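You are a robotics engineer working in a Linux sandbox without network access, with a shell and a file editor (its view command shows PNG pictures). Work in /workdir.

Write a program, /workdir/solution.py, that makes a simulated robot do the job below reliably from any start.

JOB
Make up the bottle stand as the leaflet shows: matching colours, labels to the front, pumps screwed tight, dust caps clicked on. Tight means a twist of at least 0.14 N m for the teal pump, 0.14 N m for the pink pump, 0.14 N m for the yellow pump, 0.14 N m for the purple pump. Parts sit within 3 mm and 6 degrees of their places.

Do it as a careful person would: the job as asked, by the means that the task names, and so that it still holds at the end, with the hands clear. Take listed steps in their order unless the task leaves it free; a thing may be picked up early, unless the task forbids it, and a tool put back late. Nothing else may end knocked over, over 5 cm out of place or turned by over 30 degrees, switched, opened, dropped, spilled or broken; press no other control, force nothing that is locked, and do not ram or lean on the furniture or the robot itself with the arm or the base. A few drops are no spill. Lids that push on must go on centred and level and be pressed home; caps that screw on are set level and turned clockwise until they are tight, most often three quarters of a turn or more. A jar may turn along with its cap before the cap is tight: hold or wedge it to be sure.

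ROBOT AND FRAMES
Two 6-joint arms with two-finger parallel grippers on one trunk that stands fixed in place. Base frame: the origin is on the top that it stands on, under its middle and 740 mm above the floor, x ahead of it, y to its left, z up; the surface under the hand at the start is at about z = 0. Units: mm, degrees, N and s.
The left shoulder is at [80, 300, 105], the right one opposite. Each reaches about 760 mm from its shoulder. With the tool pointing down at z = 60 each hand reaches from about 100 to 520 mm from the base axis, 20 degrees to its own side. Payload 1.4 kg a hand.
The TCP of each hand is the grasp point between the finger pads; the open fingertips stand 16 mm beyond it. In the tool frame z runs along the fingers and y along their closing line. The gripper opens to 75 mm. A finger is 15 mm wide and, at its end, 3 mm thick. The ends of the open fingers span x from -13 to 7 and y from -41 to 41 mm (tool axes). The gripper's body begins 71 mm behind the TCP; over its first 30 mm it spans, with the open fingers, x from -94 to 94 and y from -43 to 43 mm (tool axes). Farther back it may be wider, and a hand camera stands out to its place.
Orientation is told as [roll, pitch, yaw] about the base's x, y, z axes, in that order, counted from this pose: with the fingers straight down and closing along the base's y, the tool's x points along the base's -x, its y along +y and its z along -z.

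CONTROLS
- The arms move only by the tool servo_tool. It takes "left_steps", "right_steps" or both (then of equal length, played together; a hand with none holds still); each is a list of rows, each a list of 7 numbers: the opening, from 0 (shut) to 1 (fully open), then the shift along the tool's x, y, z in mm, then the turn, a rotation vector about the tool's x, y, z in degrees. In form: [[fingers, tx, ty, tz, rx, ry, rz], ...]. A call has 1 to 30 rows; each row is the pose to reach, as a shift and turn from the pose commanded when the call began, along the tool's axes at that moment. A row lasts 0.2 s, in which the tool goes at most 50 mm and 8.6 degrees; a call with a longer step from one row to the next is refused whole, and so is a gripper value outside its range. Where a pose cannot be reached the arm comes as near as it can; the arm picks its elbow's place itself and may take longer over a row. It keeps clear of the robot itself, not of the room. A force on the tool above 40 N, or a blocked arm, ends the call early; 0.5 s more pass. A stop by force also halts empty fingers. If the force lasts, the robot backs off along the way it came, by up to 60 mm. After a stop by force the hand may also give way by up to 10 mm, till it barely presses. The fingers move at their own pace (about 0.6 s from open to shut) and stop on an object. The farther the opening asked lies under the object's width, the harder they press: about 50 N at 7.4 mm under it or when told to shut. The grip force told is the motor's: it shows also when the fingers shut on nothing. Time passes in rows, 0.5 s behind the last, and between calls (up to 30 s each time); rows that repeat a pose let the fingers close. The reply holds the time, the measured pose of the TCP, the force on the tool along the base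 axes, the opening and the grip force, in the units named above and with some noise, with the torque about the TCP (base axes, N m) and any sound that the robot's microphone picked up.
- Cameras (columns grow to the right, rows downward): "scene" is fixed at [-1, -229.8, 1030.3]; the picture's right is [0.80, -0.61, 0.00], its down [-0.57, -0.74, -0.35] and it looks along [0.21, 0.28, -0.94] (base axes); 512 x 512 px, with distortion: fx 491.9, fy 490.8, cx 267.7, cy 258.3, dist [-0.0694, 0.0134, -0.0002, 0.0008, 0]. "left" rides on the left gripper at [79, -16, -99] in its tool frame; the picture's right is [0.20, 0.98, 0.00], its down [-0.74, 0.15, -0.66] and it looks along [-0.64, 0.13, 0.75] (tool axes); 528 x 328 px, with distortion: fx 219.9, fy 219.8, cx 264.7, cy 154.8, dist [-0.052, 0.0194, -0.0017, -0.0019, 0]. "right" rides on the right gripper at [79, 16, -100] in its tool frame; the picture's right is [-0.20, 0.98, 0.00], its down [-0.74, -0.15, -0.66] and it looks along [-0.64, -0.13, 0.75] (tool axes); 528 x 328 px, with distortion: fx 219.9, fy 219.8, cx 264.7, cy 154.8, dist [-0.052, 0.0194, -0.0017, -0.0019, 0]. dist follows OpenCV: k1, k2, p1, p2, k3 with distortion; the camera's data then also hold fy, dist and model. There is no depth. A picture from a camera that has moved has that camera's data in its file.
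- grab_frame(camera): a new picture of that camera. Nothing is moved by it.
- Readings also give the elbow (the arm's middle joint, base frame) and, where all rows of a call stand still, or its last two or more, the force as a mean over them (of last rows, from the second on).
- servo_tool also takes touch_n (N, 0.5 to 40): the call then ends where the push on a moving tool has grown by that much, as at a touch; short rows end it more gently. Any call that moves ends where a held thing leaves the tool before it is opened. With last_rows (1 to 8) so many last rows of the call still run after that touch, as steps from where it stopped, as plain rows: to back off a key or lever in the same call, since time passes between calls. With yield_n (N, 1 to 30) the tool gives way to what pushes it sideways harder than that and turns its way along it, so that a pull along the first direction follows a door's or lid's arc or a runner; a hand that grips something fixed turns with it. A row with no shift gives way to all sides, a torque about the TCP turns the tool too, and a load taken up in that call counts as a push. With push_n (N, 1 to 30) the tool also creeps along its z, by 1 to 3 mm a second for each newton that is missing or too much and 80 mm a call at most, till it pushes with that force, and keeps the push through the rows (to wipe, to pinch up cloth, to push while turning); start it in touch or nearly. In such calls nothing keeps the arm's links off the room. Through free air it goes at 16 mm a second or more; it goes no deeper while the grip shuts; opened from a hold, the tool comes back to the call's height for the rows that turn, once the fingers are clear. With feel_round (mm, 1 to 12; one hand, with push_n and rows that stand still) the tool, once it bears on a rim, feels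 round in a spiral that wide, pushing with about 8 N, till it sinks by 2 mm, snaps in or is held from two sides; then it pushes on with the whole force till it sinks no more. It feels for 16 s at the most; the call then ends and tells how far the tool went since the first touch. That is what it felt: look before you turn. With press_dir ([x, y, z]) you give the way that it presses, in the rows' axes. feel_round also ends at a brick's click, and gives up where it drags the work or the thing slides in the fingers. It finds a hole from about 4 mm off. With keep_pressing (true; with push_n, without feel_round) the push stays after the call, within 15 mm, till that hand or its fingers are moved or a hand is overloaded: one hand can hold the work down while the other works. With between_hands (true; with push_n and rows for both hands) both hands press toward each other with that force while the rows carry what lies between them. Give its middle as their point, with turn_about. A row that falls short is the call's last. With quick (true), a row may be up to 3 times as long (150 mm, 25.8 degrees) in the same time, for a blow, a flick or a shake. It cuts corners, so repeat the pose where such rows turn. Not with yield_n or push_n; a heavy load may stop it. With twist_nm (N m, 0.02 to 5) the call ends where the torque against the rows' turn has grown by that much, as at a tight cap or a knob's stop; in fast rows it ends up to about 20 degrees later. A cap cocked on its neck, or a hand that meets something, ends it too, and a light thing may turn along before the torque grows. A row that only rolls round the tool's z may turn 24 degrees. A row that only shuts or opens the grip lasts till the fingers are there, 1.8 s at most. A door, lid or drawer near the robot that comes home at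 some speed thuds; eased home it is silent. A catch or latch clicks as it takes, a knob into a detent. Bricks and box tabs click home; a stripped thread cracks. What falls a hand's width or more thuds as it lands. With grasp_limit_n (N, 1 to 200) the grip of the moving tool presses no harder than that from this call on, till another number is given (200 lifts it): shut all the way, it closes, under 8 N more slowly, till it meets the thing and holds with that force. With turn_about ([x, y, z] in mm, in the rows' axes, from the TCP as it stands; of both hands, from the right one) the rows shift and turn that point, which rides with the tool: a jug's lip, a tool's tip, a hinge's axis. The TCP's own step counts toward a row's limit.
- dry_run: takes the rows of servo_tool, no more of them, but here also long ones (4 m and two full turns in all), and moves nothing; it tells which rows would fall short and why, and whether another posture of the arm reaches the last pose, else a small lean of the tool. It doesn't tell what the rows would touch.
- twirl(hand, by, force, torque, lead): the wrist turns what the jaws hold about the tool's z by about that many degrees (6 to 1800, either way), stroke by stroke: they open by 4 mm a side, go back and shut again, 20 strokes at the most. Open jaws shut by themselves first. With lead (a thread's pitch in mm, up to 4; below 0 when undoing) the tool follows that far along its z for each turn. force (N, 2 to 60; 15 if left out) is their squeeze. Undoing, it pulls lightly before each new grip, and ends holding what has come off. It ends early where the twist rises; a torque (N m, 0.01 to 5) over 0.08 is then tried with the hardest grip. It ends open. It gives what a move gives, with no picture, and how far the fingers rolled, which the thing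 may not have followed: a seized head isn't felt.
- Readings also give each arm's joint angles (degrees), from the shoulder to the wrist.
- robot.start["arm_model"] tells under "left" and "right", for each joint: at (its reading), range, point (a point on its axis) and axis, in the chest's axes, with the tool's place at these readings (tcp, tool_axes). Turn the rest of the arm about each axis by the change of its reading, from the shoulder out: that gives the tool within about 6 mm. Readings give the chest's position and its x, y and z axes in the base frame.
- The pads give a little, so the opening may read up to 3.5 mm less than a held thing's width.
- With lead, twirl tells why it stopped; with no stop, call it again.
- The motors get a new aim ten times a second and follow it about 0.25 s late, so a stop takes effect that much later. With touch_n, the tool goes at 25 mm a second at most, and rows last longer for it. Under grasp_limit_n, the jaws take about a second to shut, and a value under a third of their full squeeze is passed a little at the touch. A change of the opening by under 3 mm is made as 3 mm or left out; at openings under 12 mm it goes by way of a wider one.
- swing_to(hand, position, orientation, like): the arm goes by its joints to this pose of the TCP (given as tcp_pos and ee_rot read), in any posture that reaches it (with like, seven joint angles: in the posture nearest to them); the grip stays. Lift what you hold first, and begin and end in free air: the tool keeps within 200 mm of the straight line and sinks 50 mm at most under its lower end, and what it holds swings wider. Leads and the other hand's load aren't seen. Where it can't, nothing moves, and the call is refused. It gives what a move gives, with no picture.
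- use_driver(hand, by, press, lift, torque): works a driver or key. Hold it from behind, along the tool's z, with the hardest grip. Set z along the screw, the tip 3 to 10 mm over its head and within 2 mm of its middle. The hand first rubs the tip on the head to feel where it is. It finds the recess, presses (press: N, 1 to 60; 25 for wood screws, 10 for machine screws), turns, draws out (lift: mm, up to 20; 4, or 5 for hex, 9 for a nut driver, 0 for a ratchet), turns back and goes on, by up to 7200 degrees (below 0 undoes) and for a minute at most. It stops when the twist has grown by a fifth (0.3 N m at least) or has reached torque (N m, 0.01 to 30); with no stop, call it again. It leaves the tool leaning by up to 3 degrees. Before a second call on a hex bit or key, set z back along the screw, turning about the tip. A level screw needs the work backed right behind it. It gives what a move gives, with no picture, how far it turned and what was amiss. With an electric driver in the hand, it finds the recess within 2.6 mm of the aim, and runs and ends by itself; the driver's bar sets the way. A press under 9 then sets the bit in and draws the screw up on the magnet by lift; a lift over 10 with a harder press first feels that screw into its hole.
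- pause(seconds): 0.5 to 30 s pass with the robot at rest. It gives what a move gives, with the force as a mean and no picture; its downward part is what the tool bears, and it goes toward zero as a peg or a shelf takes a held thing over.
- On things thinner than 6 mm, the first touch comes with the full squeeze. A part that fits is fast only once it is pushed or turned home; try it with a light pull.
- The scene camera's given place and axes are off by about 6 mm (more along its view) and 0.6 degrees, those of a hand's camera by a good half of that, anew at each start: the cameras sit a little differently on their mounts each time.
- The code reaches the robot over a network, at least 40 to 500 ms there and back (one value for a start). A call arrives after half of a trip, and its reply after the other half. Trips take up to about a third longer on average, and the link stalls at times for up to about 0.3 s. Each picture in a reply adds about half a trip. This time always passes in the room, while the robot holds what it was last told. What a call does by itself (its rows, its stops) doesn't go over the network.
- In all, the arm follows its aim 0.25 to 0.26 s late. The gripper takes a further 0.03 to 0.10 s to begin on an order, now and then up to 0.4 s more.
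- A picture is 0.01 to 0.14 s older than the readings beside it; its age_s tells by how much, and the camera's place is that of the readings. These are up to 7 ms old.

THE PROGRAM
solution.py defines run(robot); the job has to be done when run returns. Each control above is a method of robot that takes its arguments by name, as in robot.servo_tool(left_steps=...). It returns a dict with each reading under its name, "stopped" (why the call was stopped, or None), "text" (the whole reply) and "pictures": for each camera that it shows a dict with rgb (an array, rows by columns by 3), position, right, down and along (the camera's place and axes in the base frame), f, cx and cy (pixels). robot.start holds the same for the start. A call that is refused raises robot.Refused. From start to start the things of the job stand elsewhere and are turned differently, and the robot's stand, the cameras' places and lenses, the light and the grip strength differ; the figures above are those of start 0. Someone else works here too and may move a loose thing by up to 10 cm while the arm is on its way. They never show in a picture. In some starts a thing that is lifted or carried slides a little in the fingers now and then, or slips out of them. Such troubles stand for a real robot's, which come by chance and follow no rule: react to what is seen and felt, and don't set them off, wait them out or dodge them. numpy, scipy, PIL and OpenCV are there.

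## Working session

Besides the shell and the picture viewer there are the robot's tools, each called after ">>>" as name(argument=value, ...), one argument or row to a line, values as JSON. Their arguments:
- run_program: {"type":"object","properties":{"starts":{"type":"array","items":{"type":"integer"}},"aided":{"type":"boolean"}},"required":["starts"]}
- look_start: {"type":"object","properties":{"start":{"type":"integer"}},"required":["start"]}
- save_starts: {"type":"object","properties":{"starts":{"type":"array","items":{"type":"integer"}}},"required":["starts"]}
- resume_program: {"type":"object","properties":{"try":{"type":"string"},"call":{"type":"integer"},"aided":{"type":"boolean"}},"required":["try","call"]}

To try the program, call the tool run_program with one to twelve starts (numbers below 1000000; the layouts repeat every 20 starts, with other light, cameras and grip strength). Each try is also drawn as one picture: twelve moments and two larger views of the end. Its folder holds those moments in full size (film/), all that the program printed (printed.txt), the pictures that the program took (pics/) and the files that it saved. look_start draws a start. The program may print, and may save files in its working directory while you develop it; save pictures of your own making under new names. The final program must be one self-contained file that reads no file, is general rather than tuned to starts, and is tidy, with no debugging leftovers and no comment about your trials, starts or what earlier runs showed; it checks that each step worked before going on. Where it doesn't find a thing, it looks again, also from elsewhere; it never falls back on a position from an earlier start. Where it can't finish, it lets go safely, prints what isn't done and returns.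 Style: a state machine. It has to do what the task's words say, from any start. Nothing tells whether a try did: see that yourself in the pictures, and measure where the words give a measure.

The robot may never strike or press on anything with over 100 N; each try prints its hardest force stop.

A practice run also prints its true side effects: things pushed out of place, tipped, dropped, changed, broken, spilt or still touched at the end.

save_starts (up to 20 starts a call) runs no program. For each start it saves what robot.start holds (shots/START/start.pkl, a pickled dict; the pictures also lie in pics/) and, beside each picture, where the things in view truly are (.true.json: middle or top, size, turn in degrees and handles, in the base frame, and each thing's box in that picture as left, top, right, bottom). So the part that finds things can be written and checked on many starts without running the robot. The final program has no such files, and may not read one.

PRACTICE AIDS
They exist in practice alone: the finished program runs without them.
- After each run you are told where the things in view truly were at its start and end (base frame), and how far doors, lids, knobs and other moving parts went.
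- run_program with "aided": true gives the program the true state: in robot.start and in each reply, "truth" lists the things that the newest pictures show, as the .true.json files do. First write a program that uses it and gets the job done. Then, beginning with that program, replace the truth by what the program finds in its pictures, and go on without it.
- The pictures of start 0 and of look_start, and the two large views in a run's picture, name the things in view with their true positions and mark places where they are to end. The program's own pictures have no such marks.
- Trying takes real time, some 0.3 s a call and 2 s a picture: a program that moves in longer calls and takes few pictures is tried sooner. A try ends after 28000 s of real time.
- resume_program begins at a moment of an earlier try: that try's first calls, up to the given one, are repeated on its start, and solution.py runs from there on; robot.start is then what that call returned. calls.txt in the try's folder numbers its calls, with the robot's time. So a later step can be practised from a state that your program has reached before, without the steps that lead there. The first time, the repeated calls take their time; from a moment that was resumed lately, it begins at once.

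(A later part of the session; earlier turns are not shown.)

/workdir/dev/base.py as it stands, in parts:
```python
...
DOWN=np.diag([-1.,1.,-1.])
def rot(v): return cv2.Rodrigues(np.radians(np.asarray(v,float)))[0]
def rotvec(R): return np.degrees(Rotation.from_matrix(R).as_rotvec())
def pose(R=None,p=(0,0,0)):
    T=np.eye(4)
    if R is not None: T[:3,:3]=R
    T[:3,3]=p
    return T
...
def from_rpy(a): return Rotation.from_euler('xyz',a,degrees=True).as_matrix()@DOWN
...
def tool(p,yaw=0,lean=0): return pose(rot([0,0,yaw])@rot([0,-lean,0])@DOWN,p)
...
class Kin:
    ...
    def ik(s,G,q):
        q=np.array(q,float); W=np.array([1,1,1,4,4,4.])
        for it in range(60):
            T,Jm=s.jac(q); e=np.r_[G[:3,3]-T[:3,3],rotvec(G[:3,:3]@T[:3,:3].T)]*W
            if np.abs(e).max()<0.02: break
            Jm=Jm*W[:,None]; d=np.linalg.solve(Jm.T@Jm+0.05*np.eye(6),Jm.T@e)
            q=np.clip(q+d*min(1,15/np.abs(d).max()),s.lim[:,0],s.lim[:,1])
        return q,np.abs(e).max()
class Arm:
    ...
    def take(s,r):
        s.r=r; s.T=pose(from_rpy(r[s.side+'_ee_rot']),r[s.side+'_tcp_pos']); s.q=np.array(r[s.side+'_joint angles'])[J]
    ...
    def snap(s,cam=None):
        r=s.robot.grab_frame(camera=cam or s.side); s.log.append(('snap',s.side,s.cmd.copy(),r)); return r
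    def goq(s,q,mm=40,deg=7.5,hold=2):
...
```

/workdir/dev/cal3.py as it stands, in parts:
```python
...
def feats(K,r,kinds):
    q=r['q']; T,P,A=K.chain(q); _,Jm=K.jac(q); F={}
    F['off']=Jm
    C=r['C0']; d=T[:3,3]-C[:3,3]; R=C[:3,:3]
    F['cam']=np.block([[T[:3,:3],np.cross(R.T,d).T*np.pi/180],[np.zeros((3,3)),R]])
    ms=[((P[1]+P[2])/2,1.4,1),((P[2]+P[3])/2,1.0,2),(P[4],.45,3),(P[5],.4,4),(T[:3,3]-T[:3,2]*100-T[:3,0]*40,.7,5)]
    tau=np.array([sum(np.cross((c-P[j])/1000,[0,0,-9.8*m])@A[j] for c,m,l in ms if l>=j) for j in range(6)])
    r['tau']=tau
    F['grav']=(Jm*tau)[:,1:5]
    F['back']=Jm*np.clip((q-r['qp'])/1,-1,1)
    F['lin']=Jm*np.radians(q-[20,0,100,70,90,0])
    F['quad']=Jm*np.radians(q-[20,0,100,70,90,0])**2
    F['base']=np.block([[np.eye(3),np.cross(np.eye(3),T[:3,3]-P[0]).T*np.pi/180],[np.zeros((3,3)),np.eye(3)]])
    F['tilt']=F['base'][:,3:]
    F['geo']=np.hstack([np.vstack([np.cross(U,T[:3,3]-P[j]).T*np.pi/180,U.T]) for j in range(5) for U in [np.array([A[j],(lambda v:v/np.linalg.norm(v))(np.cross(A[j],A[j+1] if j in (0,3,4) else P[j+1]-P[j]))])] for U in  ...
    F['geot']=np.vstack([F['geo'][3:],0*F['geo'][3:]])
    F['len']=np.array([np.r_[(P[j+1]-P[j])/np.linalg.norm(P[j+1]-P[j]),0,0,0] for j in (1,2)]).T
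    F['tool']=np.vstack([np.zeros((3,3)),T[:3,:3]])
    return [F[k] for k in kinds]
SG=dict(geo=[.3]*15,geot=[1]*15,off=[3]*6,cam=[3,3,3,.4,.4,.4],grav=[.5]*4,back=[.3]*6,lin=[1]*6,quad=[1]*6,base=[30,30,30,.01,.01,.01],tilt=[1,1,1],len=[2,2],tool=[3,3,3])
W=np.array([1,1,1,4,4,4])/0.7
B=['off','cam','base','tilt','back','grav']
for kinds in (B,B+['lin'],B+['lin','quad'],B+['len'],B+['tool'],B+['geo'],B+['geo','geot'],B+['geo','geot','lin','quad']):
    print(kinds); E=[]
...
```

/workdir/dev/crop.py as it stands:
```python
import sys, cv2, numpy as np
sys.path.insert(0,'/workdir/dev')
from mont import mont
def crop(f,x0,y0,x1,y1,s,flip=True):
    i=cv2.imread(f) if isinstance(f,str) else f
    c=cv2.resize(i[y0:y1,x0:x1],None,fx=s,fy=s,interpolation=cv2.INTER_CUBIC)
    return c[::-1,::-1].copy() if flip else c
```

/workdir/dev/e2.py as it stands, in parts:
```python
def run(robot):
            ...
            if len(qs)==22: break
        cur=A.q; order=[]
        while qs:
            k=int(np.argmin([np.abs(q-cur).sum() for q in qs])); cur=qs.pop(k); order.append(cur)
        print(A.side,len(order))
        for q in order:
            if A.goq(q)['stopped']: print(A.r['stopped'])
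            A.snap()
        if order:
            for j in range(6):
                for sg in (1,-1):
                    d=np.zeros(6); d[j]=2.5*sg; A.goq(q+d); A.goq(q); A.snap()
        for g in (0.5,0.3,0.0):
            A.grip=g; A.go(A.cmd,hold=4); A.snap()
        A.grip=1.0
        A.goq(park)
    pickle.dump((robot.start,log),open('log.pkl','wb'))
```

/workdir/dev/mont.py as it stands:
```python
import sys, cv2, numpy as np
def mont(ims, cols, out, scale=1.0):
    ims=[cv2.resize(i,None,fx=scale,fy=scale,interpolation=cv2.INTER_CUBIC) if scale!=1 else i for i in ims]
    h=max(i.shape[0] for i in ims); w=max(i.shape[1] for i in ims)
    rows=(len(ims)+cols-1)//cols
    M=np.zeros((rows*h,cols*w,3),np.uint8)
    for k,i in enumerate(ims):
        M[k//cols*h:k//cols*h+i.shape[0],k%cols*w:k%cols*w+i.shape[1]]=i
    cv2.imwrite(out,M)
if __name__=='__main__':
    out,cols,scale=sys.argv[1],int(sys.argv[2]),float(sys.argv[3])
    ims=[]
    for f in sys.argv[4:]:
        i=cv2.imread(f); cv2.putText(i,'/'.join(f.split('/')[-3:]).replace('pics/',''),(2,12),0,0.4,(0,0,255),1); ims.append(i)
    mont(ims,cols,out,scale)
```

```bash
cd /workdir/dev
python3 - <<'E'
s=open('cal3.py').read()
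a=s.index("B=['off'");b=s.index("\n",s.index("for kinds in ("))
s=s[:a]+"B=['off','cam','base','tilt','back','grav','flex']\nfor kinds in (B[:-1],B,):"+s[b:]
s=s.replace("    F['len']","    M=sum(np.cross((c-P[0])/1000,[0,0,-9.8*m]) for c,m,l in ms); F['flex']=(F['tilt']*M)[:,:2]\n    F['len']").replace("SG=dict(","SG=dict(flex=[.3,.3],").replace("[:-1]))","[:-1])[3:])")
exec(s)
E
python3 - <<'E'
from vis1 import *
from crop import crop
rec=[];ims=[]
for st in (0,5,12,9):
    start,log=pickle.load(open(f'/workdir/runs/003_start{st}/log.pkl','rb'))
    for k,sd,G,r in log:
        if k=='go': rec.append((sd,np.array(r[sd+'_joint angles'])[J],pose(from_rpy(r[sd+'_ee_rot']),r[sd+'_tcp_pos'])))
    if st in (5,):
        for side in ('left','right'):
            ps=[r['pictures'][side] for k,sd,G,r in log if side in r['pictures']]
            ims+=[crop(p['rgb'][...,::-1],170,95,360,215,3.5,False) for p in (ps[-4],ps[-3],ps[-1])]
mont(ims,3,'/workdir/tmp/a.png')
def fk(x,sd,q):
    s=1 if sd=='left' else -1
    A=rot([0,0,-s*q[0]]); p=np.array([60,300*s,105+x[0]])+A@[20+x[1],0,0]
    p=p+A@rot([0,q[1],0])@[x[2],0,264+x[3]]+A@rot([0,q[1]+q[2],0])@[-60+x[4],0,245+x[5]]
    B=A@rot([0,q[1]+q[2]+q[3]-180,0]); p=p+B@[x[6],x[7],-74+x[8]]
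    R=B@rot([s*(q[4]-90),0,0])@rot([0,0,s*q[5]])@DOWN
    return pose(R,p+R@[44.5+x[9],x[10],166+x[11]])
f=lambda x:np.concatenate([(fk(x,sd,q)-T)[:3,3] for sd,q,T in rec[::2]])
r=least_squares(f,np.zeros(12)); print(r.x,r.fun.std(),np.std([rotvec(fk(r.x,sd,q)[:3,:3].T@T[:3,:3]) for sd,q,T in rec],0))
E
```

```text
['off', 'cam', 'base', 'tilt', 'back', 'grav']
  rms [0.46 0.53 0.64 0.1  0.16 0.09] med [0.37 0.4  0.39 0.07 0.1  0.08]
['off', 'cam', 'base', 'tilt', 'back', 'grav', 'flex']
   (0, 'left') 32 [0.57 0.65 0.74 0.11 0.22 0.1 ] [ 0.29 -0.19  0.08] [-0.08 -0.04 -0.02 -0.02 -0.   -0.06] [ 0.02  0.2  -0.28  0.49] [ 0.04 -0.03]
   (0, 'right') 34 [0.36 0.43 0.63 0.09 0.11 0.08] [ 0.12 -0.86 -0.04] [-0.14 -0.01 -0.03 -0.01 -0.04 -0.02] [-0.01  0.46 -0.1   1.03] [0.04 0.02]
   (5, 'left') 34 [0.66 0.64 0.85 0.11 0.16 0.12] [-0.09 -1.1   0.01] [-0.18 -0.03 -0.01  0.   -0.   -0.02] [-0.01  0.46 -0.43  0.73] [0.02 0.03]
   (5, 'right') 34 [0.4  0.43 0.42 0.07 0.14 0.07] [-0.12 -0.8   0.03] [-0.12  0.   -0.02  0.   -0.02 -0.02] [ 0.05  0.55 -0.21  0.85] [-0.05 -0.04]
   (12, 'left') 34 [0.47 0.62 0.76 0.11 0.17 0.09] [ 0.22 -0.39  0.  ] [-0.16 -0.04 -0.01 -0.01 -0.03 -0.01] [-0.05  0.36 -0.15  0.59] [0.07 0.08]
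   (12, 'right') 33 [0.48 0.62 0.55 0.08 0.17 0.09] [ 0.02 -0.72  0.04] [-0.14 -0.   -0.02 -0.01 -0.03 -0.  ] [ 0.03  0.52 -0.09  0.79] [-0.04  0.01]
   (9, 'left') 33 [0.26 0.25 0.37 0.05 0.13 0.07] [-0.15 -1.66  0.02] [-0.16 -0.05 -0.01 -0.02 -0.02 -0.01] [0.07 0.   0.37 0.73] [-0.03 -0.02]
  rms [0.47 0.54 0.64 0.09 0.16 0.09] med [0.37 0.4  0.39 0.07 0.1  0.08]
[ 0.04  0.05 -0.04  0.01 -0.02 -0.15  0.14 -0.02 -0.08 -0.53 -0.01  0.26] 0.1961612601314668 [0.05 0.05 0.05]
```

View /workdir/tmp/a.png

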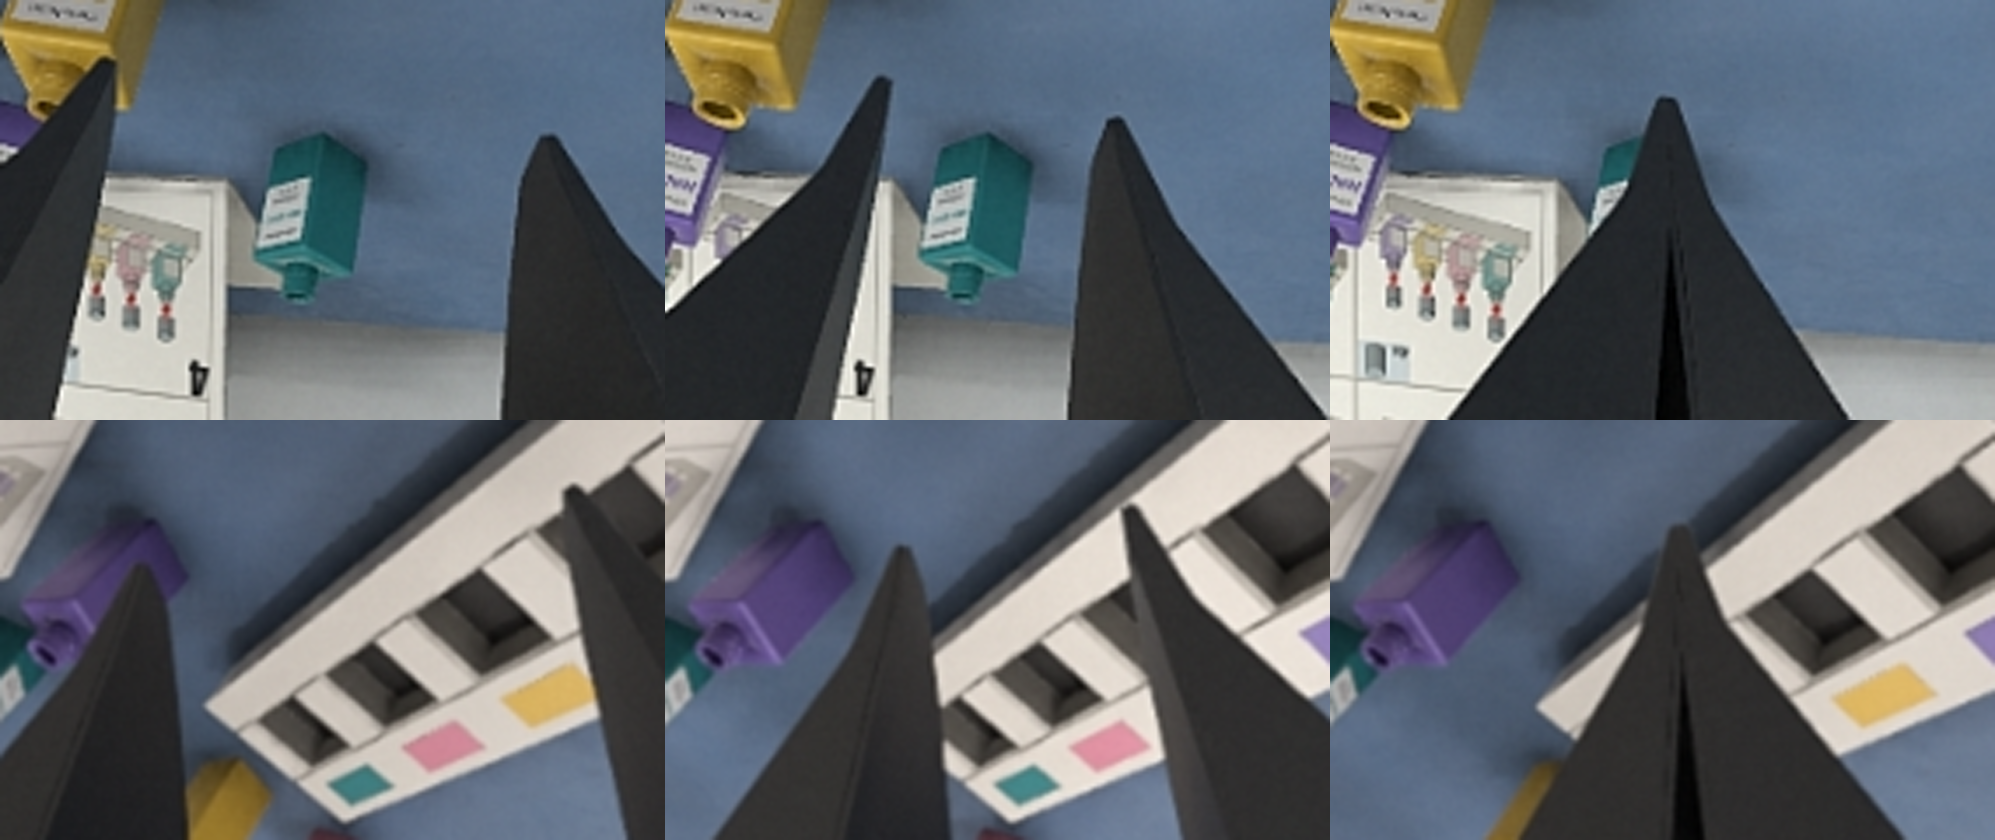

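```bash
cd /workdir; python3 - <<'E'
s=open('dev/e2.py').read()
a=s.index("        if order:"); b=s.index("        for g in (0.5")
s=s[:a]+'''        q=np.array([30,10,88,70,90,10.]); A.goq(q)
        print('settle',A.q-q)
        for k in range(2):
            A.take(robot.pause(seconds=1.5)); print('pause',A.q-q)
        for d in list(np.arange(1,7)*.2)+list(1.2-np.arange(1,13)*.2)+[0,0.1,0.2,0.3,0.2,0.1,0,-.1]:
            A.goq(q+d,hold=0); print('%.1f'%d,A.q-q,A.r['time_s'],A.r[A.side+'_ft_force'])
        if A is L: ps=[([256,238,125],y,l) for y,l in((0,0),(-60,0),(-110,0),(50,0),(0,15))]+[([230,238,120],0,15)]+[([363,287,125],y,l) for y,l in((0,0),(-60,0),(-100,0),(50,0),(100,0),(0,20))]
        else: ps=[([279,-226,160],y,l) for y,l in((0,0),(60,0),(110,5),(90,20),(-60,0),(-85,15))]+[([269,-420,160],-40,0)]+[([269,-420,65],y,l) for y,l in((-40,0),(-20,20),(-80,0),(10,0))]+[([269,-408,30],-30,0),([269,-408,22],-30,20),([269,-420,160],-40,0)]
        for p_,y,l in ps:
            A.goq(A.kin.ik(tool(p_,y,l),A.q)[0]); A.snap()
        A.goq(park)
'''+s[b:]
s=s.replace("    pickle.dump","""    L.goq(L.kin.ik(tool([250,110,230],-90,55),L.q)[0])
    for y,l in ((0,10),(45,10),(90,10),(135,10)):
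        R.goq(R.kin.ik(tool([250,-90,170],y,l),R.q)[0]); L.snap()
    pickle.dump""")
open('dev/e3.py','w').write(s)
E
cat dev/base.py dev/e3.py > solution.py
```

```text
(no output)
```

>>> run_program(
  starts=[20],
  aided=true,
)

```text
start 20: the program ran to its end; ended at 308 s after 228 calls; force stops 0; side effects: none; picture: runs/004_start20/film.png
truly, at the start (base frame, mm): teal refill bottle middle [330.0, 377.0, 43.0], turned -25.0 degrees; pink refill bottle middle [256.0, 238.0, 43.0], turned -88.0 degrees; yellow refill bottle middle [190.0, 383.0, 43.0], turned -96.0 degrees; purple refill bottle middle [363.0, 287.0, 43.0], turned 54.0 degrees; teal pump middle [334.0, -226.0, 69.0], turned -90.0 degrees; dust cap middle [250.0, -300.0, 17.0], turned -90.0 degrees; pink pump middle [224.0, -226.0, 69.0], turned -90.0 degrees; dust cap middle [170.0, -368.0, 17.0], turned 100.0 degrees; yellow pump middle [389.0, -226.0, 69.0], turned -90.0 degrees; dust cap middle [430.0, -325.0, 17.0], turned -112.0 degrees; purple pump middle [279.0, -226.0, 69.0], turned -90.0 degrees; dust cap middle [269.0, -408.0, 17.0], turned -108.0 degrees; pump holder middle [306.0, -226.0, 38.0], turned 0.0 degrees; bottle stand middle [312.0, 50.0, 17.0], turned -90.0 degrees; bottle stand leaflet middle [607.0, -12.0, 133.0], turned -97.0 degrees
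truly, at the end (base frame, mm): teal refill bottle middle [330.0, 377.0, 43.0], turned -25.0 degrees; pink refill bottle middle [256.0, 238.0, 43.0], turned -88.0 degrees; yellow refill bottle middle [190.0, 383.0, 43.0], turned -96.0 degrees; purple refill bottle middle [363.0, 287.0, 43.0], turned 54.0 degrees; teal pump middle [334.0, -226.0, 69.0], turned -90.0 degrees; dust cap middle [250.0, -300.0, 17.0], turned -90.0 degrees; pink pump middle [224.0, -226.0, 69.0], turned -90.0 degrees; dust cap middle [170.0, -368.0, 17.0], turned 100.0 degrees; yellow pump middle [389.0, -226.0, 69.0], turned -90.0 degrees; dust cap middle [430.0, -325.0, 17.0], turned -112.0 degrees; purple pump middle [279.0, -226.0, 69.0], turned -90.0 degrees; dust cap middle [269.0, -408.0, 17.0], turned -108.0 degrees; pump holder middle [306.0, -226.0, 38.0], turned 0.0 degrees; bottle stand middle [312.0, 50.0, 17.0], turned -90.0 degrees; bottle stand leaflet middle [607.0, -12.0, 133.0], turned -97.0 degrees
.7]
0.2 [0.4 0.7 0.4 0.4 0.8 0.6] 87.0 [-0.5, -0.7, 0.0]
-0.0 [0.1 0.3 0.1 0.1 0.1 0.1] 87.9 [-2.2, 1.2, -0.9]
-0.2 [0.  0.1 0.1 0.  0.1 0.1] 88.8 [-0.1, 0.0, -0.9]
-0.4 [-0.2 -0.2  0.1 -0.3  0.   0. ] 89.8 [-0.1, -0.2, -2.1]
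-0.6 [-0.5 -0.6 -0.1 -0.6 -0.3 -0.5] 90.7 [-0.1, -0.6, 0.2]
-0.8 [-0.5 -0.5 -0.5 -0.6 -0.3 -0.5] 91.6 [-2.6, 1.6, -2.8]
-1.0 [-0.6 -0.6 -0.8 -0.7 -0.4 -0.5] 92.5 [0.2, -0.3, -1.2]
-1.2 [-1.2 -0.9 -0.9 -1.  -1.2 -1.2] 93.6 [-0.1, -0.1, -0.5]
0.0 [-0.3 -0.3 -0.2 -0.4 -0.1 -0.1] 94.5 [-1.1, 1.6, -0.7]
0.1 [-0.1 -0.4  0.2 -0.4  0.  -0.1] 95.4 [0.6, 0.4, -0.2]
0.2 [ 0.2 -0.2  0.2 -0.2  0.1  0.1] 96.4 [-0.7, -0.2, 0.6]
0.3 [0.2 0.  0.2 0.  0.1 0. ] 97.3 [1.1, 0.7, 0.0]
0.2 [0.  0.1 0.2 0.2 0.1 0. ] 98.2 [1.3, -1.4, 1.1]
0.1 [0.2 0.2 0.2 0.2 0.1 0.1] 99.2 [-1.0, 1.1, -0.8]
0.0 [0.  0.2 0.1 0.  0.1 0. ] 100.1 [1.0, -0.2, 0.5]
-0.1 [0.  0.2 0.1 0.1 0.  0. ] 101.0 [0.1, 0.6, -0.2]
right 22
settle [ 0.4 -0.4  0.9 -0.7  0.4  0.5]
pause [ 0.4 -0.4  0.8 -0.7  0.4  0.5]
pause [ 0.4 -0.4  0.8 -0.7  0.4  0.5]
0.2 [ 0.4 -0.3  0.7 -0.4  0.3  0.5] 218.8 [-0.7, -0.3, 0.2]
0.4 [0.6 0.  0.6 0.  0.5 0.6] 219.7 [-0.9, 0.4, 0.4]
0.6 [0.5 0.3 0.6 0.3 0.4 0.6] 220.6 [0.0, -0.6, 0.5]
0.8 [0.8 0.6 0.6 0.6 0.6 0.7] 221.5 [-0.8, -0.7, 0.8]
1.0 [0.8 0.7 0.8 0.8 0.7 0.7] 222.4 [0.2, -0.3, 0.2]
1.2 [1.  1.1 1.2 1.1 1.  1.2] 223.3 [-3.1, -1.9, -2.1]
1.0 [0.9 1.1 1.  1.2 0.9 1.1] 224.2 [-0.9, -0.5, -0.9]
0.8 [0.7 1.1 0.9 0.9 0.7 0.7] 225.1 [0.4, 0.7, -0.6]
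0.6 [0.7 1.  0.7 0.9 0.6 0.7] 226.0 [-3.3, -1.3, -2.0]
0.4 [0.7 0.8 0.3 0.7 0.5 0.7] 226.9 [2.0, 1.3, 1.7]
0.2 [0.3 0.5 0.2 0.5 0.2 0.5] 227.9 [-0.2, -0.4, 0.3]
-0.0 [ 0.   0.5 -0.2  0.4  0.1  0.3] 228.8 [0.2, 0.7, -1.2]
-0.2 [-0.2  0.3 -0.4  0.1 -0.3 -0.2] 229.7 [2.3, 2.2, 2.0]
-0.4 [-0.4  0.1 -0.5 -0.1 -0.4 -0.4] 230.6 [1.8, 1.6, 0.8]
-0.6 [-0.6 -0.1 -0.6 -0.3 -0.5 -0.6] 231.6 [-0.9, -0.9, -0.9]
-0.8 [-0.7 -0.3 -1.2 -0.3 -0.8 -0.6] 232.5 [2.8, 2.1, 0.6]
-1.0 [-0.7 -0.7 -1.1 -0.8 -0.9 -1. ] 233.5 [3.7, 1.7, 1.7]
-1.2 [-1.1 -0.9 -1.5 -0.8 -1.  -0.9] 234.5 [2.3, 1.9, 0.9]
0.0 [-0.2 -0.3 -0.2 -0.3 -0.3 -0.4] 235.4 [0.7, 0.0, 1.7]
0.1 [-0.2 -0.2  0.  -0.2 -0.1 -0.4] 236.3 [0.7, -0.2, 1.1]
0.2 [ 0.1  0.1  0.1  0.1  0.1 -0.2] 237.2 [-0.1, -1.0, 0.0]
0.3 [0.2 0.1 0.2 0.1 0.1 0.2] 238.2 [0.3, -1.4, 0.4]
0.2 [0.  0.1 0.1 0.3 0.  0.2] 239.2 [0.5, 0.7, 0.5]
0.1 [0.  0.1 0.1 0.3 0.1 0.2] 240.1 [-1.4, -0.8, 0.2]
0.0 [-0.1  0.1  0.1  0.2  0.   0.2] 241.1 [-1.0, -0.5, -0.5]
-0.1 [-0.1  0.1 -0.1  0.2 -0.1 -0.2] 242.0 [1.5, 1.8, 1.0]
```

```bash
cd /workdir; head -30 runs/004*/printed.txt; python3 - <<'E'
import sys,glob; sys.path.insert(0,'dev')
from crop import *
mont([crop(f,100,0,430,328,2) for f in sorted(glob.glob('runs/004*/pics/*_left.png'))[-4:]],2,'tmp/a.png')
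E
```

```text
left 22
settle [ 0.  -0.6  1.1 -0.4 -0.3 -0.5]
pause [ 0.  -0.6  1.1 -0.4 -0.3 -0.5]
pause [ 0.  -0.6  1.1 -0.4 -0.3 -0.5]
0.2 [ 0.1 -0.2  0.7 -0.2 -0.2 -0.3] 77.8 [-0.9, 0.8, -1.7]
0.4 [0.4 0.3 0.6 0.2 0.3 0.4] 78.7 [0.9, 0.4, 1.1]
0.6 [0.4 0.3 0.6 0.2 0.3 0.4] 79.6 [-0.9, 1.2, -1.2]
0.8 [0.6 0.5 0.9 0.4 0.5 0.5] 80.6 [0.2, -0.3, -0.2]
1.0 [0.7 0.7 1.  0.6 0.6 0.5] 81.5 [0.3, 0.1, 0.9]
1.2 [1.1 0.9 1.3 0.8 1.1 1.1] 82.4 [0.5, 0.6, 0.2]
1.0 [1.  0.8 1.3 0.7 1.  1.1] 83.3 [-0.5, -0.5, 0.4]
0.8 [0.9 0.8 1.3 0.7 1.  1.1] 84.3 [0.2, -0.1, -1.3]
0.6 [0.9 0.8 1.1 0.6 0.9 0.7] 85.2 [0.1, -0.3, -0.3]
0.4 [0.7 0.7 0.8 0.5 0.8 0.7] 86.1 [-0.3, -0.4, -0.7]
0.2 [0.4 0.7 0.4 0.4 0.8 0.6] 87.0 [-0.5, -0.7, 0.0]
-0.0 [0.1 0.3 0.1 0.1 0.1 0.1] 87.9 [-2.2, 1.2, -0.9]
-0.2 [0.  0.1 0.1 0.  0.1 0.1] 88.8 [-0.1, 0.0, -0.9]
-0.4 [-0.2 -0.2  0.1 -0.3  0.   0. ] 89.8 [-0.1, -0.2, -2.1]
-0.6 [-0.5 -0.6 -0.1 -0.6 -0.3 -0.5] 90.7 [-0.1, -0.6, 0.2]
-0.8 [-0.5 -0.5 -0.5 -0.6 -0.3 -0.5] 91.6 [-2.6, 1.6, -2.8]
-1.0 [-0.6 -0.6 -0.8 -0.7 -0.4 -0.5] 92.5 [0.2, -0.3, -1.2]
-1.2 [-1.2 -0.9 -0.9 -1.  -1.2 -1.2] 93.6 [-0.1, -0.1, -0.5]
0.0 [-0.3 -0.3 -0.2 -0.4 -0.1 -0.1] 94.5 [-1.1, 1.6, -0.7]
0.1 [-0.1 -0.4  0.2 -0.4  0.  -0.1] 95.4 [0.6, 0.4, -0.2]
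0.2 [ 0.2 -0.2  0.2 -0.2  0.1  0.1] 96.4 [-0.7, -0.2, 0.6]
0.3 [0.2 0.  0.2 0.  0.1 0. ] 97.3 [1.1, 0.7, 0.0]
0.2 [0.  0.1 0.2 0.2 0.1 0. ] 98.2 [1.3, -1.4, 1.1]
0.1 [0.2 0.2 0.2 0.2 0.1 0.1] 99.2 [-1.0, 1.1, -0.8]
0.0 [0.  0.2 0.1 0.  0.1 0. ] 100.1 [1.0, -0.2, 0.5]
-0.1 [0.  0.2 0.1 0.1 0.  0. ] 101.0 [0.1, 0.6, -0.2]
```

View /workdir/tmp/a.png

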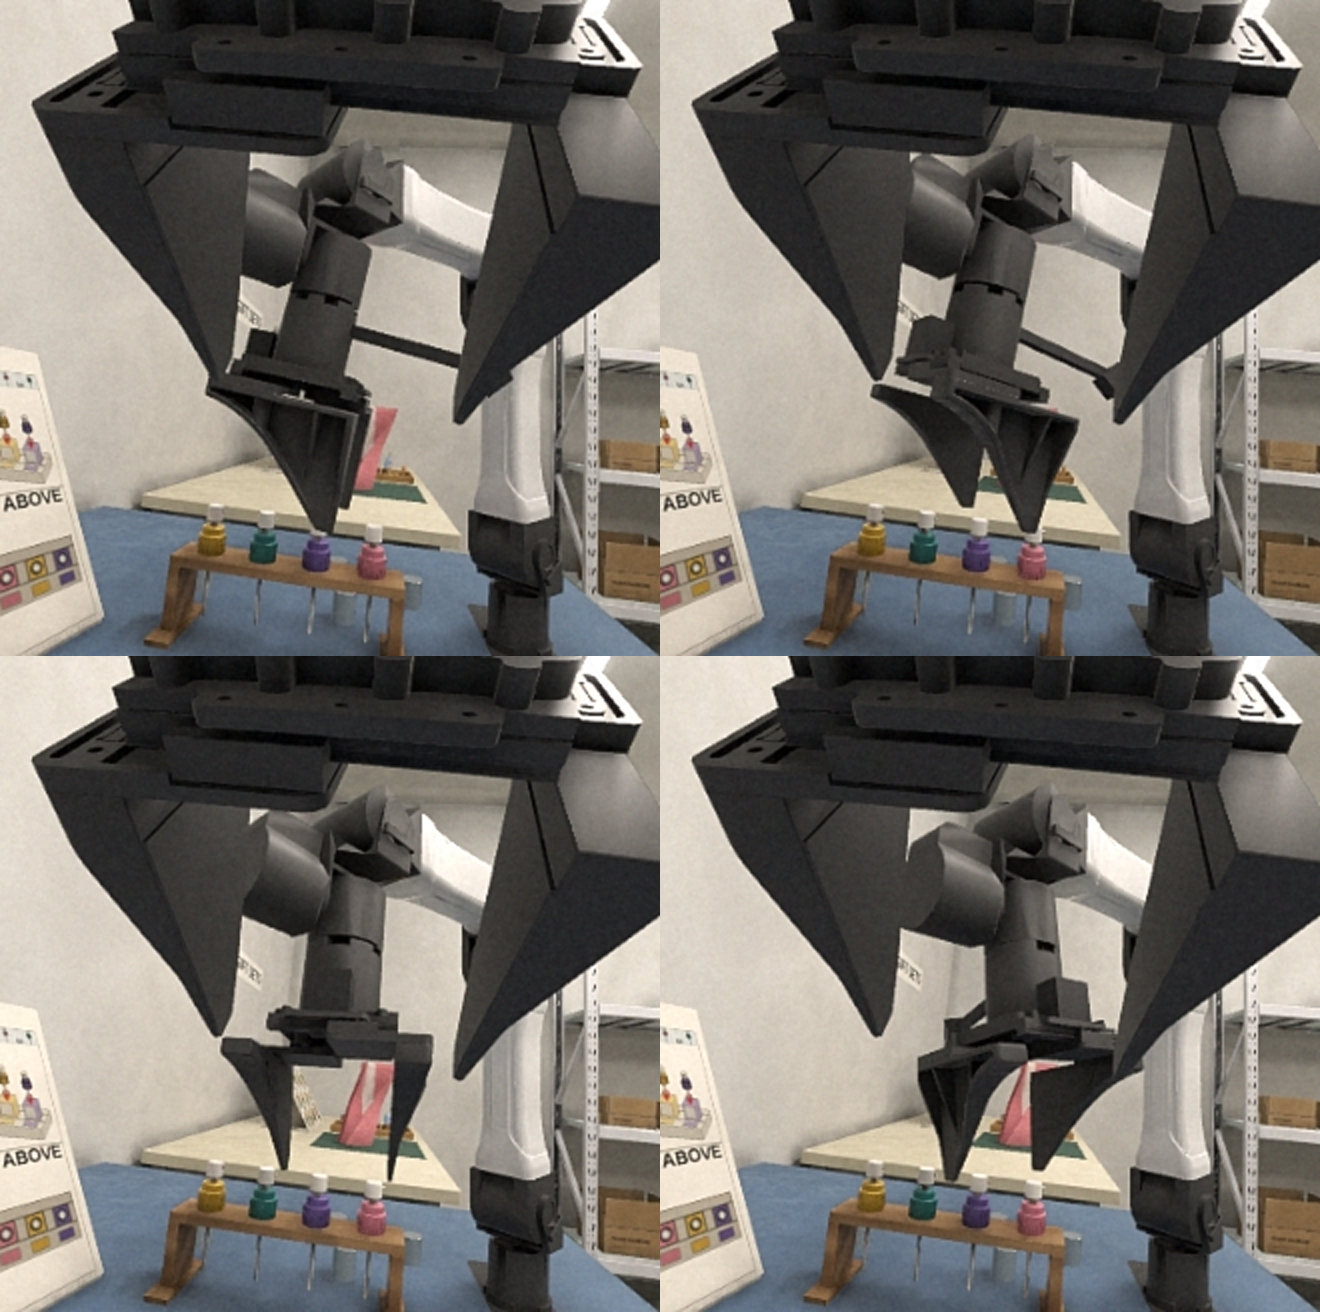

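```bash
cd /workdir; mkdir -p src; cat > src/10_geometry.py <<'E'
import functools
import itertools
from dataclasses import dataclass, field

import cv2
import numpy as np
from scipy.optimize import least_squares
from scipy.spatial import ConvexHull
from scipy.spatial.transform import Rotation

# ---------------------------------------------------------------------------
# Poses (4 x 4 matrices, mm and degrees; most helpers also take stacks of them)
# ---------------------------------------------------------------------------

X, Y, Z = np.eye(3)


def pose(rotation=np.eye(3), position=(0, 0, 0)):
    rotation, position = np.asarray(rotation, float), np.asarray(position, float)
    result = np.zeros(np.broadcast_shapes(rotation.shape[:-2], position.shape[:-1]) + (4, 4))
    result[..., :3, :3], result[..., :3, 3], result[..., 3, 3] = rotation, position, 1
    return result


def shift(vector):
    return pose(position=vector)


def turn(axis, degrees):
    """A turn about the x, y or z axis (0, 1, 2)."""
    angle = np.radians(degrees)
    result = np.zeros(np.shape(angle) + (4, 4)) + np.eye(4)
    a, b = (axis + 1) % 3, (axis + 2) % 3
    result[..., a, a] = result[..., b, b] = np.cos(angle)
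    result[..., b, a] = np.sin(angle)
    result[..., a, b] = -np.sin(angle)
    return result


def from_vector(vector):
    """The pose for a shift followed by a rotation vector."""
    vector = np.array(vector, float)
    return pose(Rotation.from_rotvec(vector[..., 3:], degrees=True).as_matrix(), vector[..., :3])


def to_vector(frame):
    turned = Rotation.from_matrix(frame[..., :3, :3].copy()).as_rotvec(degrees=True)
    return np.concatenate([frame[..., :3, 3], turned], -1)


def inverse(frame):
    back = np.swapaxes(frame[..., :3, :3], -1, -2)
    return pose(back, -(back @ frame[..., :3, 3:])[..., 0])


def apply(frame, points):
    points = np.asarray(points, float)
    if points.ndim == 1:
        return frame[..., :3, :3] @ points + frame[..., :3, 3]
    return points @ np.swapaxes(frame[..., :3, :3], -1, -2) + frame[..., None, :3, 3]


def norm(vector):
    return np.linalg.norm(vector, axis=-1)


def unit(vector):
    return vector / (norm(vector)[..., None] + 1e-12)


def dot(a, b):
    return (a * b).sum(-1)


def wrap(degrees, period=360):
    return (degrees + period / 2) % period - period / 2


def bearing(vector):
    return np.degrees(np.arctan2(vector[..., 1], vector[..., 0]))


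def angle_between(a, b):
    return np.degrees(np.arccos(np.clip(dot(unit(a), unit(b)), -1, 1)))


def tilt_of(frame):
    return angle_between(frame[..., :3, 2], Z)


def standing(position, yaw=0.0):
    return shift(position) @ turn(2, yaw)


# ---------------------------------------------------------------------------
# Arm kinematics. Joints: base, shoulder, elbow, wrist pitch, wrist swing, roll
# ---------------------------------------------------------------------------

DOWN = pose(np.diag([-1.0, 1.0, -1.0]))
SHOULDER = np.array([20.0, 0.0, 105.0])      # from the foot of the base axis
UPPER_ARM = np.array([0.0, 0.0, 264.0])
FOREARM = np.array([-60.0, 0.0, 245.0])
WRIST_LINK = 74.1
WRIST_TO_TCP = np.array([44.0, 0.0, 166.3])
JOINT_LOW = np.array([-145.0, -88.0, 2.0, -88.0, -88.0, -118.0])
JOINT_HIGH = np.array([145.0, 118.0, 175.0, 88.0, 88.0, 118.0])
ELBOW_STRAIGHT = np.degrees(np.arctan2(-FOREARM[0], FOREARM[2]))


def tool_pose(position, yaw, lean):
    """Fingers down, heading `yaw`, their tips swung ahead by `lean` about the closing line."""
    return standing(position, yaw) @ turn(1, -np.asarray(lean, float)) @ DOWN


def arm_frames(q):
    """Frames of the shoulder, elbow, pitch joint, wrist and tool, from the foot of the arm."""
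    shoulder = turn(2, q[..., 0]) @ shift(SHOULDER) @ turn(1, q[..., 1])
    elbow = shoulder @ shift(UPPER_ARM) @ turn(1, q[..., 2])
    pitch = elbow @ shift(FOREARM) @ turn(1, q[..., 3] - 180)
    wrist = pitch @ shift(-WRIST_LINK * Z) @ turn(0, q[..., 4])
    return shoulder, elbow, pitch, wrist, wrist @ turn(2, q[..., 5]) @ DOWN @ shift(WRIST_TO_TCP)


def arm_joints(tool):
    """Joint angles for a tool pose; out of reach, the elbow comes out straight."""
    wrist = apply(tool, -WRIST_TO_TCP)
    base = bearing(wrist)
    local = turn(2, -base) @ tool @ DOWN
    pitch = np.arctan2(local[..., 0, 2], local[..., 2, 2])
    swing = -np.arcsin(np.clip(local[..., 1, 2], -1, 1))
    roll = np.arctan2(local[..., 1, 0], local[..., 1, 1])
    out = norm(wrist[..., :2]) + WRIST_LINK * np.sin(pitch) - SHOULDER[0]
    up = wrist[..., 2] + WRIST_LINK * np.cos(pitch) - SHOULDER[2]
    a, b = norm(UPPER_ARM), norm(FOREARM)
    bend = np.arccos(np.clip((out ** 2 + up ** 2 - a * a - b * b) / (2 * a * b), -1, 1))
    shoulder = np.degrees(np.arctan2(out, up) - np.arctan2(b * np.sin(bend), a + b * np.cos(bend)))
    elbow = np.degrees(bend) + ELBOW_STRAIGHT
    return np.stack([base, shoulder, elbow, np.degrees(pitch) + 180 - shoulder - elbow,
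                     np.degrees(swing), np.degrees(roll)], -1)


def joint_margin(q):
    """Degrees left to the nearest joint end or to a nearly straight elbow."""
    ends = np.minimum(q - JOINT_LOW, JOINT_HIGH - q).min(-1)
    return np.minimum(ends, (q[..., 2] - ELBOW_STRAIGHT - 12) / 2)


def gravity_torque(q):
    """Rough torque (N m) of the arm's own weight on each joint."""
    shoulder, elbow, pitch, wrist, tool = arm_frames(q)
    weights = [(14.0, apply(shoulder, UPPER_ARM / 2)), (10.0, apply(elbow, FOREARM / 2)),
               (4.5, pitch[..., :3, 3]), (4.0, wrist[..., :3, 3]),
               (7.0, apply(tool, [-40, 0, -100]))]
    torque = np.zeros(q.shape)
    for index, (frame, axis) in enumerate([(shoulder, 1), (elbow, 1), (pitch, 1), (wrist, 0)]):
        moment = sum(weight * (at - frame[..., :3, 3]) for weight, at in weights[index:]) / 1000
        torque[..., index + 1] = (moment[..., 0] * frame[..., 1, axis]
                                  - moment[..., 1] * frame[..., 0, axis])
    return torque


E
cat > src/20_solids.py <<'E'
# ---------------------------------------------------------------------------
# Shapes: convex solids that serve for seeing, hiding and clearance alike
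# ---------------------------------------------------------------------------

@dataclass
class Edges:
    """Samples along edges, each between a face and a side, rounded by `radius`."""
    points: np.ndarray
    face: np.ndarray
    side: np.ndarray
    radius: float = 0.0
    painted: bool = False       # shows wherever its face does, not only on the outline

    def seen_from(self, eye):
        """Points and outward directions of the samples that show as a border."""
        sight = unit(eye - self.points)
        face, side = dot(sight, self.face), dot(sight, self.side)
        if self.painted:
            return self.points[face > 0.15], self.side[face > 0.15]
        outward = unit(abs(side)[:, None] * self.face + abs(face)[:, None] * self.side)
        points = self.points + self.radius * (outward - self.face - self.side)
        return points[face * side < 0], outward[face * side < 0]


@dataclass
class Flanks:
    """The two sides of a cylinder about the z axis."""
    radius: float
    heights: np.ndarray

    def seen_from(self, eye):
        spread = np.arccos(min(self.radius / (norm(eye[:2]) + 1e-9), 1.0))
        angles = np.arctan2(eye[1], eye[0]) + np.repeat([spread, -spread], len(self.heights))
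        outward = np.stack([np.cos(angles), np.sin(angles), 0 * angles], 1)
        return self.radius * outward + np.tile(self.heights, 2)[:, None] * Z, outward


class Solid:
    """A convex solid of one colour, with the edges by which it is located."""

    def __init__(self, colour, corners, edges=()):
        self.colour, self.corners, self.edges = colour, np.asarray(corners, float), list(edges)
        planes = np.unique(ConvexHull(self.corners).equations.round(5), axis=0)
        self.normals, self.offsets = planes[:, :3], planes[:, 3]
        self.centre = self.corners.mean(0)
        self.radius = norm(self.corners - self.centre).max()

    def distance(self, points):
        """A lower bound of the distance to the solid, negative inside."""
        return (points @ self.normals.T + self.offsets).max(-1)

    def depth(self, eye, rays):
        """How far each ray runs before it meets the solid."""
        slope = self.normals @ rays.T
        with np.errstate(divide="ignore", invalid="ignore"):
            run = -(self.normals @ eye + self.offsets)[:, None] / slope
        enter = np.where(slope < 0, run, -np.inf).max(0)
        leave = np.where(slope >= 0, run, np.inf).min(0)
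        return np.where((enter < leave) & (enter > 0), enter, np.inf)


def box_corners(low, high):
    return np.array(list(itertools.product(*zip(low, high))), float)


def box_edges(low, high, faces=None, spacing=4.0, **style):
    """Edge samples of a box: all of them, or those around the given faces."""
    middle, half = np.add(low, high) / 2, np.subtract(high, low) / 2
    directions = [X, Y, Z, -X, -Y, -Z]
    pairs = itertools.product(faces, directions) if faces else itertools.combinations(directions, 2)
    samples = []
    for face, side in pairs:
        along = abs(np.cross(face, side))
        length = along @ half - 2.5
        if length > 0:
            for step in np.linspace(-length, length, int(2 * length / spacing) + 2):
                samples.append([middle + (face + side) * half + step * along, face, side])
    return Edges(*np.swapaxes(samples, 0, 1), **style)


def box(colour, low, high, edged=True, **style):
    return Solid(colour, box_corners(low, high), [box_edges(low, high, **style)] if edged else [])


def ring(count):
    angles = np.arange(count) * 2 * np.pi / count
    return np.stack([np.cos(angles), np.sin(angles), 0 * angles], 1)


def rim(radius, height, face, rounding=0.0, painted=False):
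    side = ring(36)
    return Edges(radius * side + height * Z, np.tile(face, (36, 1)), side, rounding, painted)


def cylinder(colour, radius, low, high, edged=True, rounding=0.0):
    corners = np.vstack([radius * ring(16) + height * Z for height in (low, high)])
    edges = [rim(radius, low, -Z, rounding), rim(radius, high, Z, rounding),
             Flanks(radius, np.linspace(low, high, int((high - low) / 2) + 3)[1:-1])]
    return Solid(colour, corners, edges if edged else [])


E
cat > src/30_view.py <<'E'
# ---------------------------------------------------------------------------
# Pictures
# ---------------------------------------------------------------------------

def sample(image, pixels):
    """Bilinear values of an image at any array of pixels; zero outside it."""
    flat = pixels.reshape(-1, 2).astype(np.float32)
    grid = np.zeros((len(flat) // 256 + 1, 256, 2), np.float32)
    grid.reshape(-1, 2)[:len(flat)] = flat
    values = cv2.remap(image, grid, None, cv2.INTER_LINEAR).reshape((-1,) + image.shape[2:])
    return values[:len(flat)].reshape(pixels.shape[:-1] + image.shape[2:])


class View:
    """A picture with its lens, its colour maps and the believed pose of its camera."""

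    def __init__(self, picture):
        axes = np.array([picture["right"], picture["down"], picture["along"]], float).T
        self.pose = pose(Rotation.from_matrix(axes).as_matrix(), picture["position"])
        self.focal = np.array([picture["f"], picture.get("fy", picture["f"])], float)
        self.centre = np.array([picture["cx"], picture["cy"]], float)
        self.lens = np.array(picture.get("dist", np.zeros(5)), float)
        self.image = cv2.GaussianBlur(np.asarray(picture["rgb"], np.float32) / 255, (0, 0), 0.7)
        self.size = np.array(self.image.shape[1::-1])
        self.colours = colour_maps(self.image)
        self.robot_parts = []

    def distort(self, points):
        k1, k2, p1, p2, k3 = self.lens
        x, y = points[..., 0], points[..., 1]
        r2 = np.minimum(x * x + y * y, 4.0)
        gain = 1 + r2 * (k1 + r2 * (k2 + r2 * k3)) + 2 * (p1 * y + p2 * x).clip(-0.1, 0.1)
        return np.stack([x * gain + p2 * r2, y * gain + p1 * r2], -1)

    def pixels_of(self, local):
        """Pixels of points given in the camera's frame."""
        flat = local[..., :2] / np.maximum(local[..., 2:], 1.0)
        return self.distort(flat) * self.focal + self.centre

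    def project(self, points):
        return self.pixels_of(apply(inverse(self.pose), points))

    def rays(self, pixels):
        flat = seen = (pixels - self.centre) / self.focal
        for _ in range(4):
            flat = flat + seen - self.distort(flat)
        return unit(flat @ self.pose[:3, :2].T + self.pose[:3, 2])

    def on_level(self, pixels, height):
        """Where the rays through these pixels meet a level plane."""
        rays, eye = self.rays(pixels), self.pose[:3, 3]
        return eye + rays * (height - eye[2]) / np.minimum(rays[..., 2:], -1e-3)

    def shows(self, pixels, border=2):
        return ((pixels >= border) & (pixels <= self.size - 1 - border)).all(-1)

    def cast(self, pixels, bodies):
        """Depth and colour of what the bodies put at these pixels, and which body it is."""
        rays = self.rays(pixels)
        depth = np.full(len(rays), np.inf)
        colour, owner = np.full(len(rays), TABLE), np.full(len(rays), -1)
        for index, body in enumerate(bodies):
            eye = (self.pose[:3, 3] - body.pose[:3, 3]) @ body.pose[:3, :3]
            local = rays @ body.pose[:3, :3]
            for solid in body.solids:
                towards = solid.centre - eye
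                reach = towards @ towards - solid.radius ** 2
                near = np.flatnonzero(local @ towards > (np.sqrt(reach) if reach > 0 else -np.inf))
                if len(near):
                    run = solid.depth(eye, local[near])
                    first = run < depth[near]
                    hit = near[first]
                    depth[hit], colour[hit], owner[hit] = run[first], solid.colour, index
        return depth, colour, owner

    def share_of(self, colours, pixels):
        """How much each row of pixels shows its row's colour."""
        result = np.zeros(pixels.shape[:-1])
        for colour in np.unique(colours):
            result[colours == colour] = sample(self.colours[colour], pixels[colours == colour]) / 255
        return result


class Outline:
    """The borders that a body should show in a view, and where the picture has them."""

    def __init__(self, view, body, others):
        self.view = view
        eye = apply(inverse(body.pose), view.pose[:3, 3])
        found = [(*edges.seen_from(eye), solid.colour)
                 for solid in body.solids for edges in solid.edges]
        points, outward = (np.vstack([part[k] for part in found]) for k in (0, 1))
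        colours = np.concatenate([np.full(len(part[0]), part[2]) for part in found])
        pixels = view.project(apply(body.pose, points))
        along = np.cross(outward, unit(eye - points))
        along, across = (view.project(apply(body.pose, points + 0.1 * way)) - pixels
                         for way in (along, outward))
        normals = unit(along[:, ::-1] * [1, -1])
        normals *= np.sign(dot(normals, across))[:, None]
E
echo
```

```text
(no output)
```

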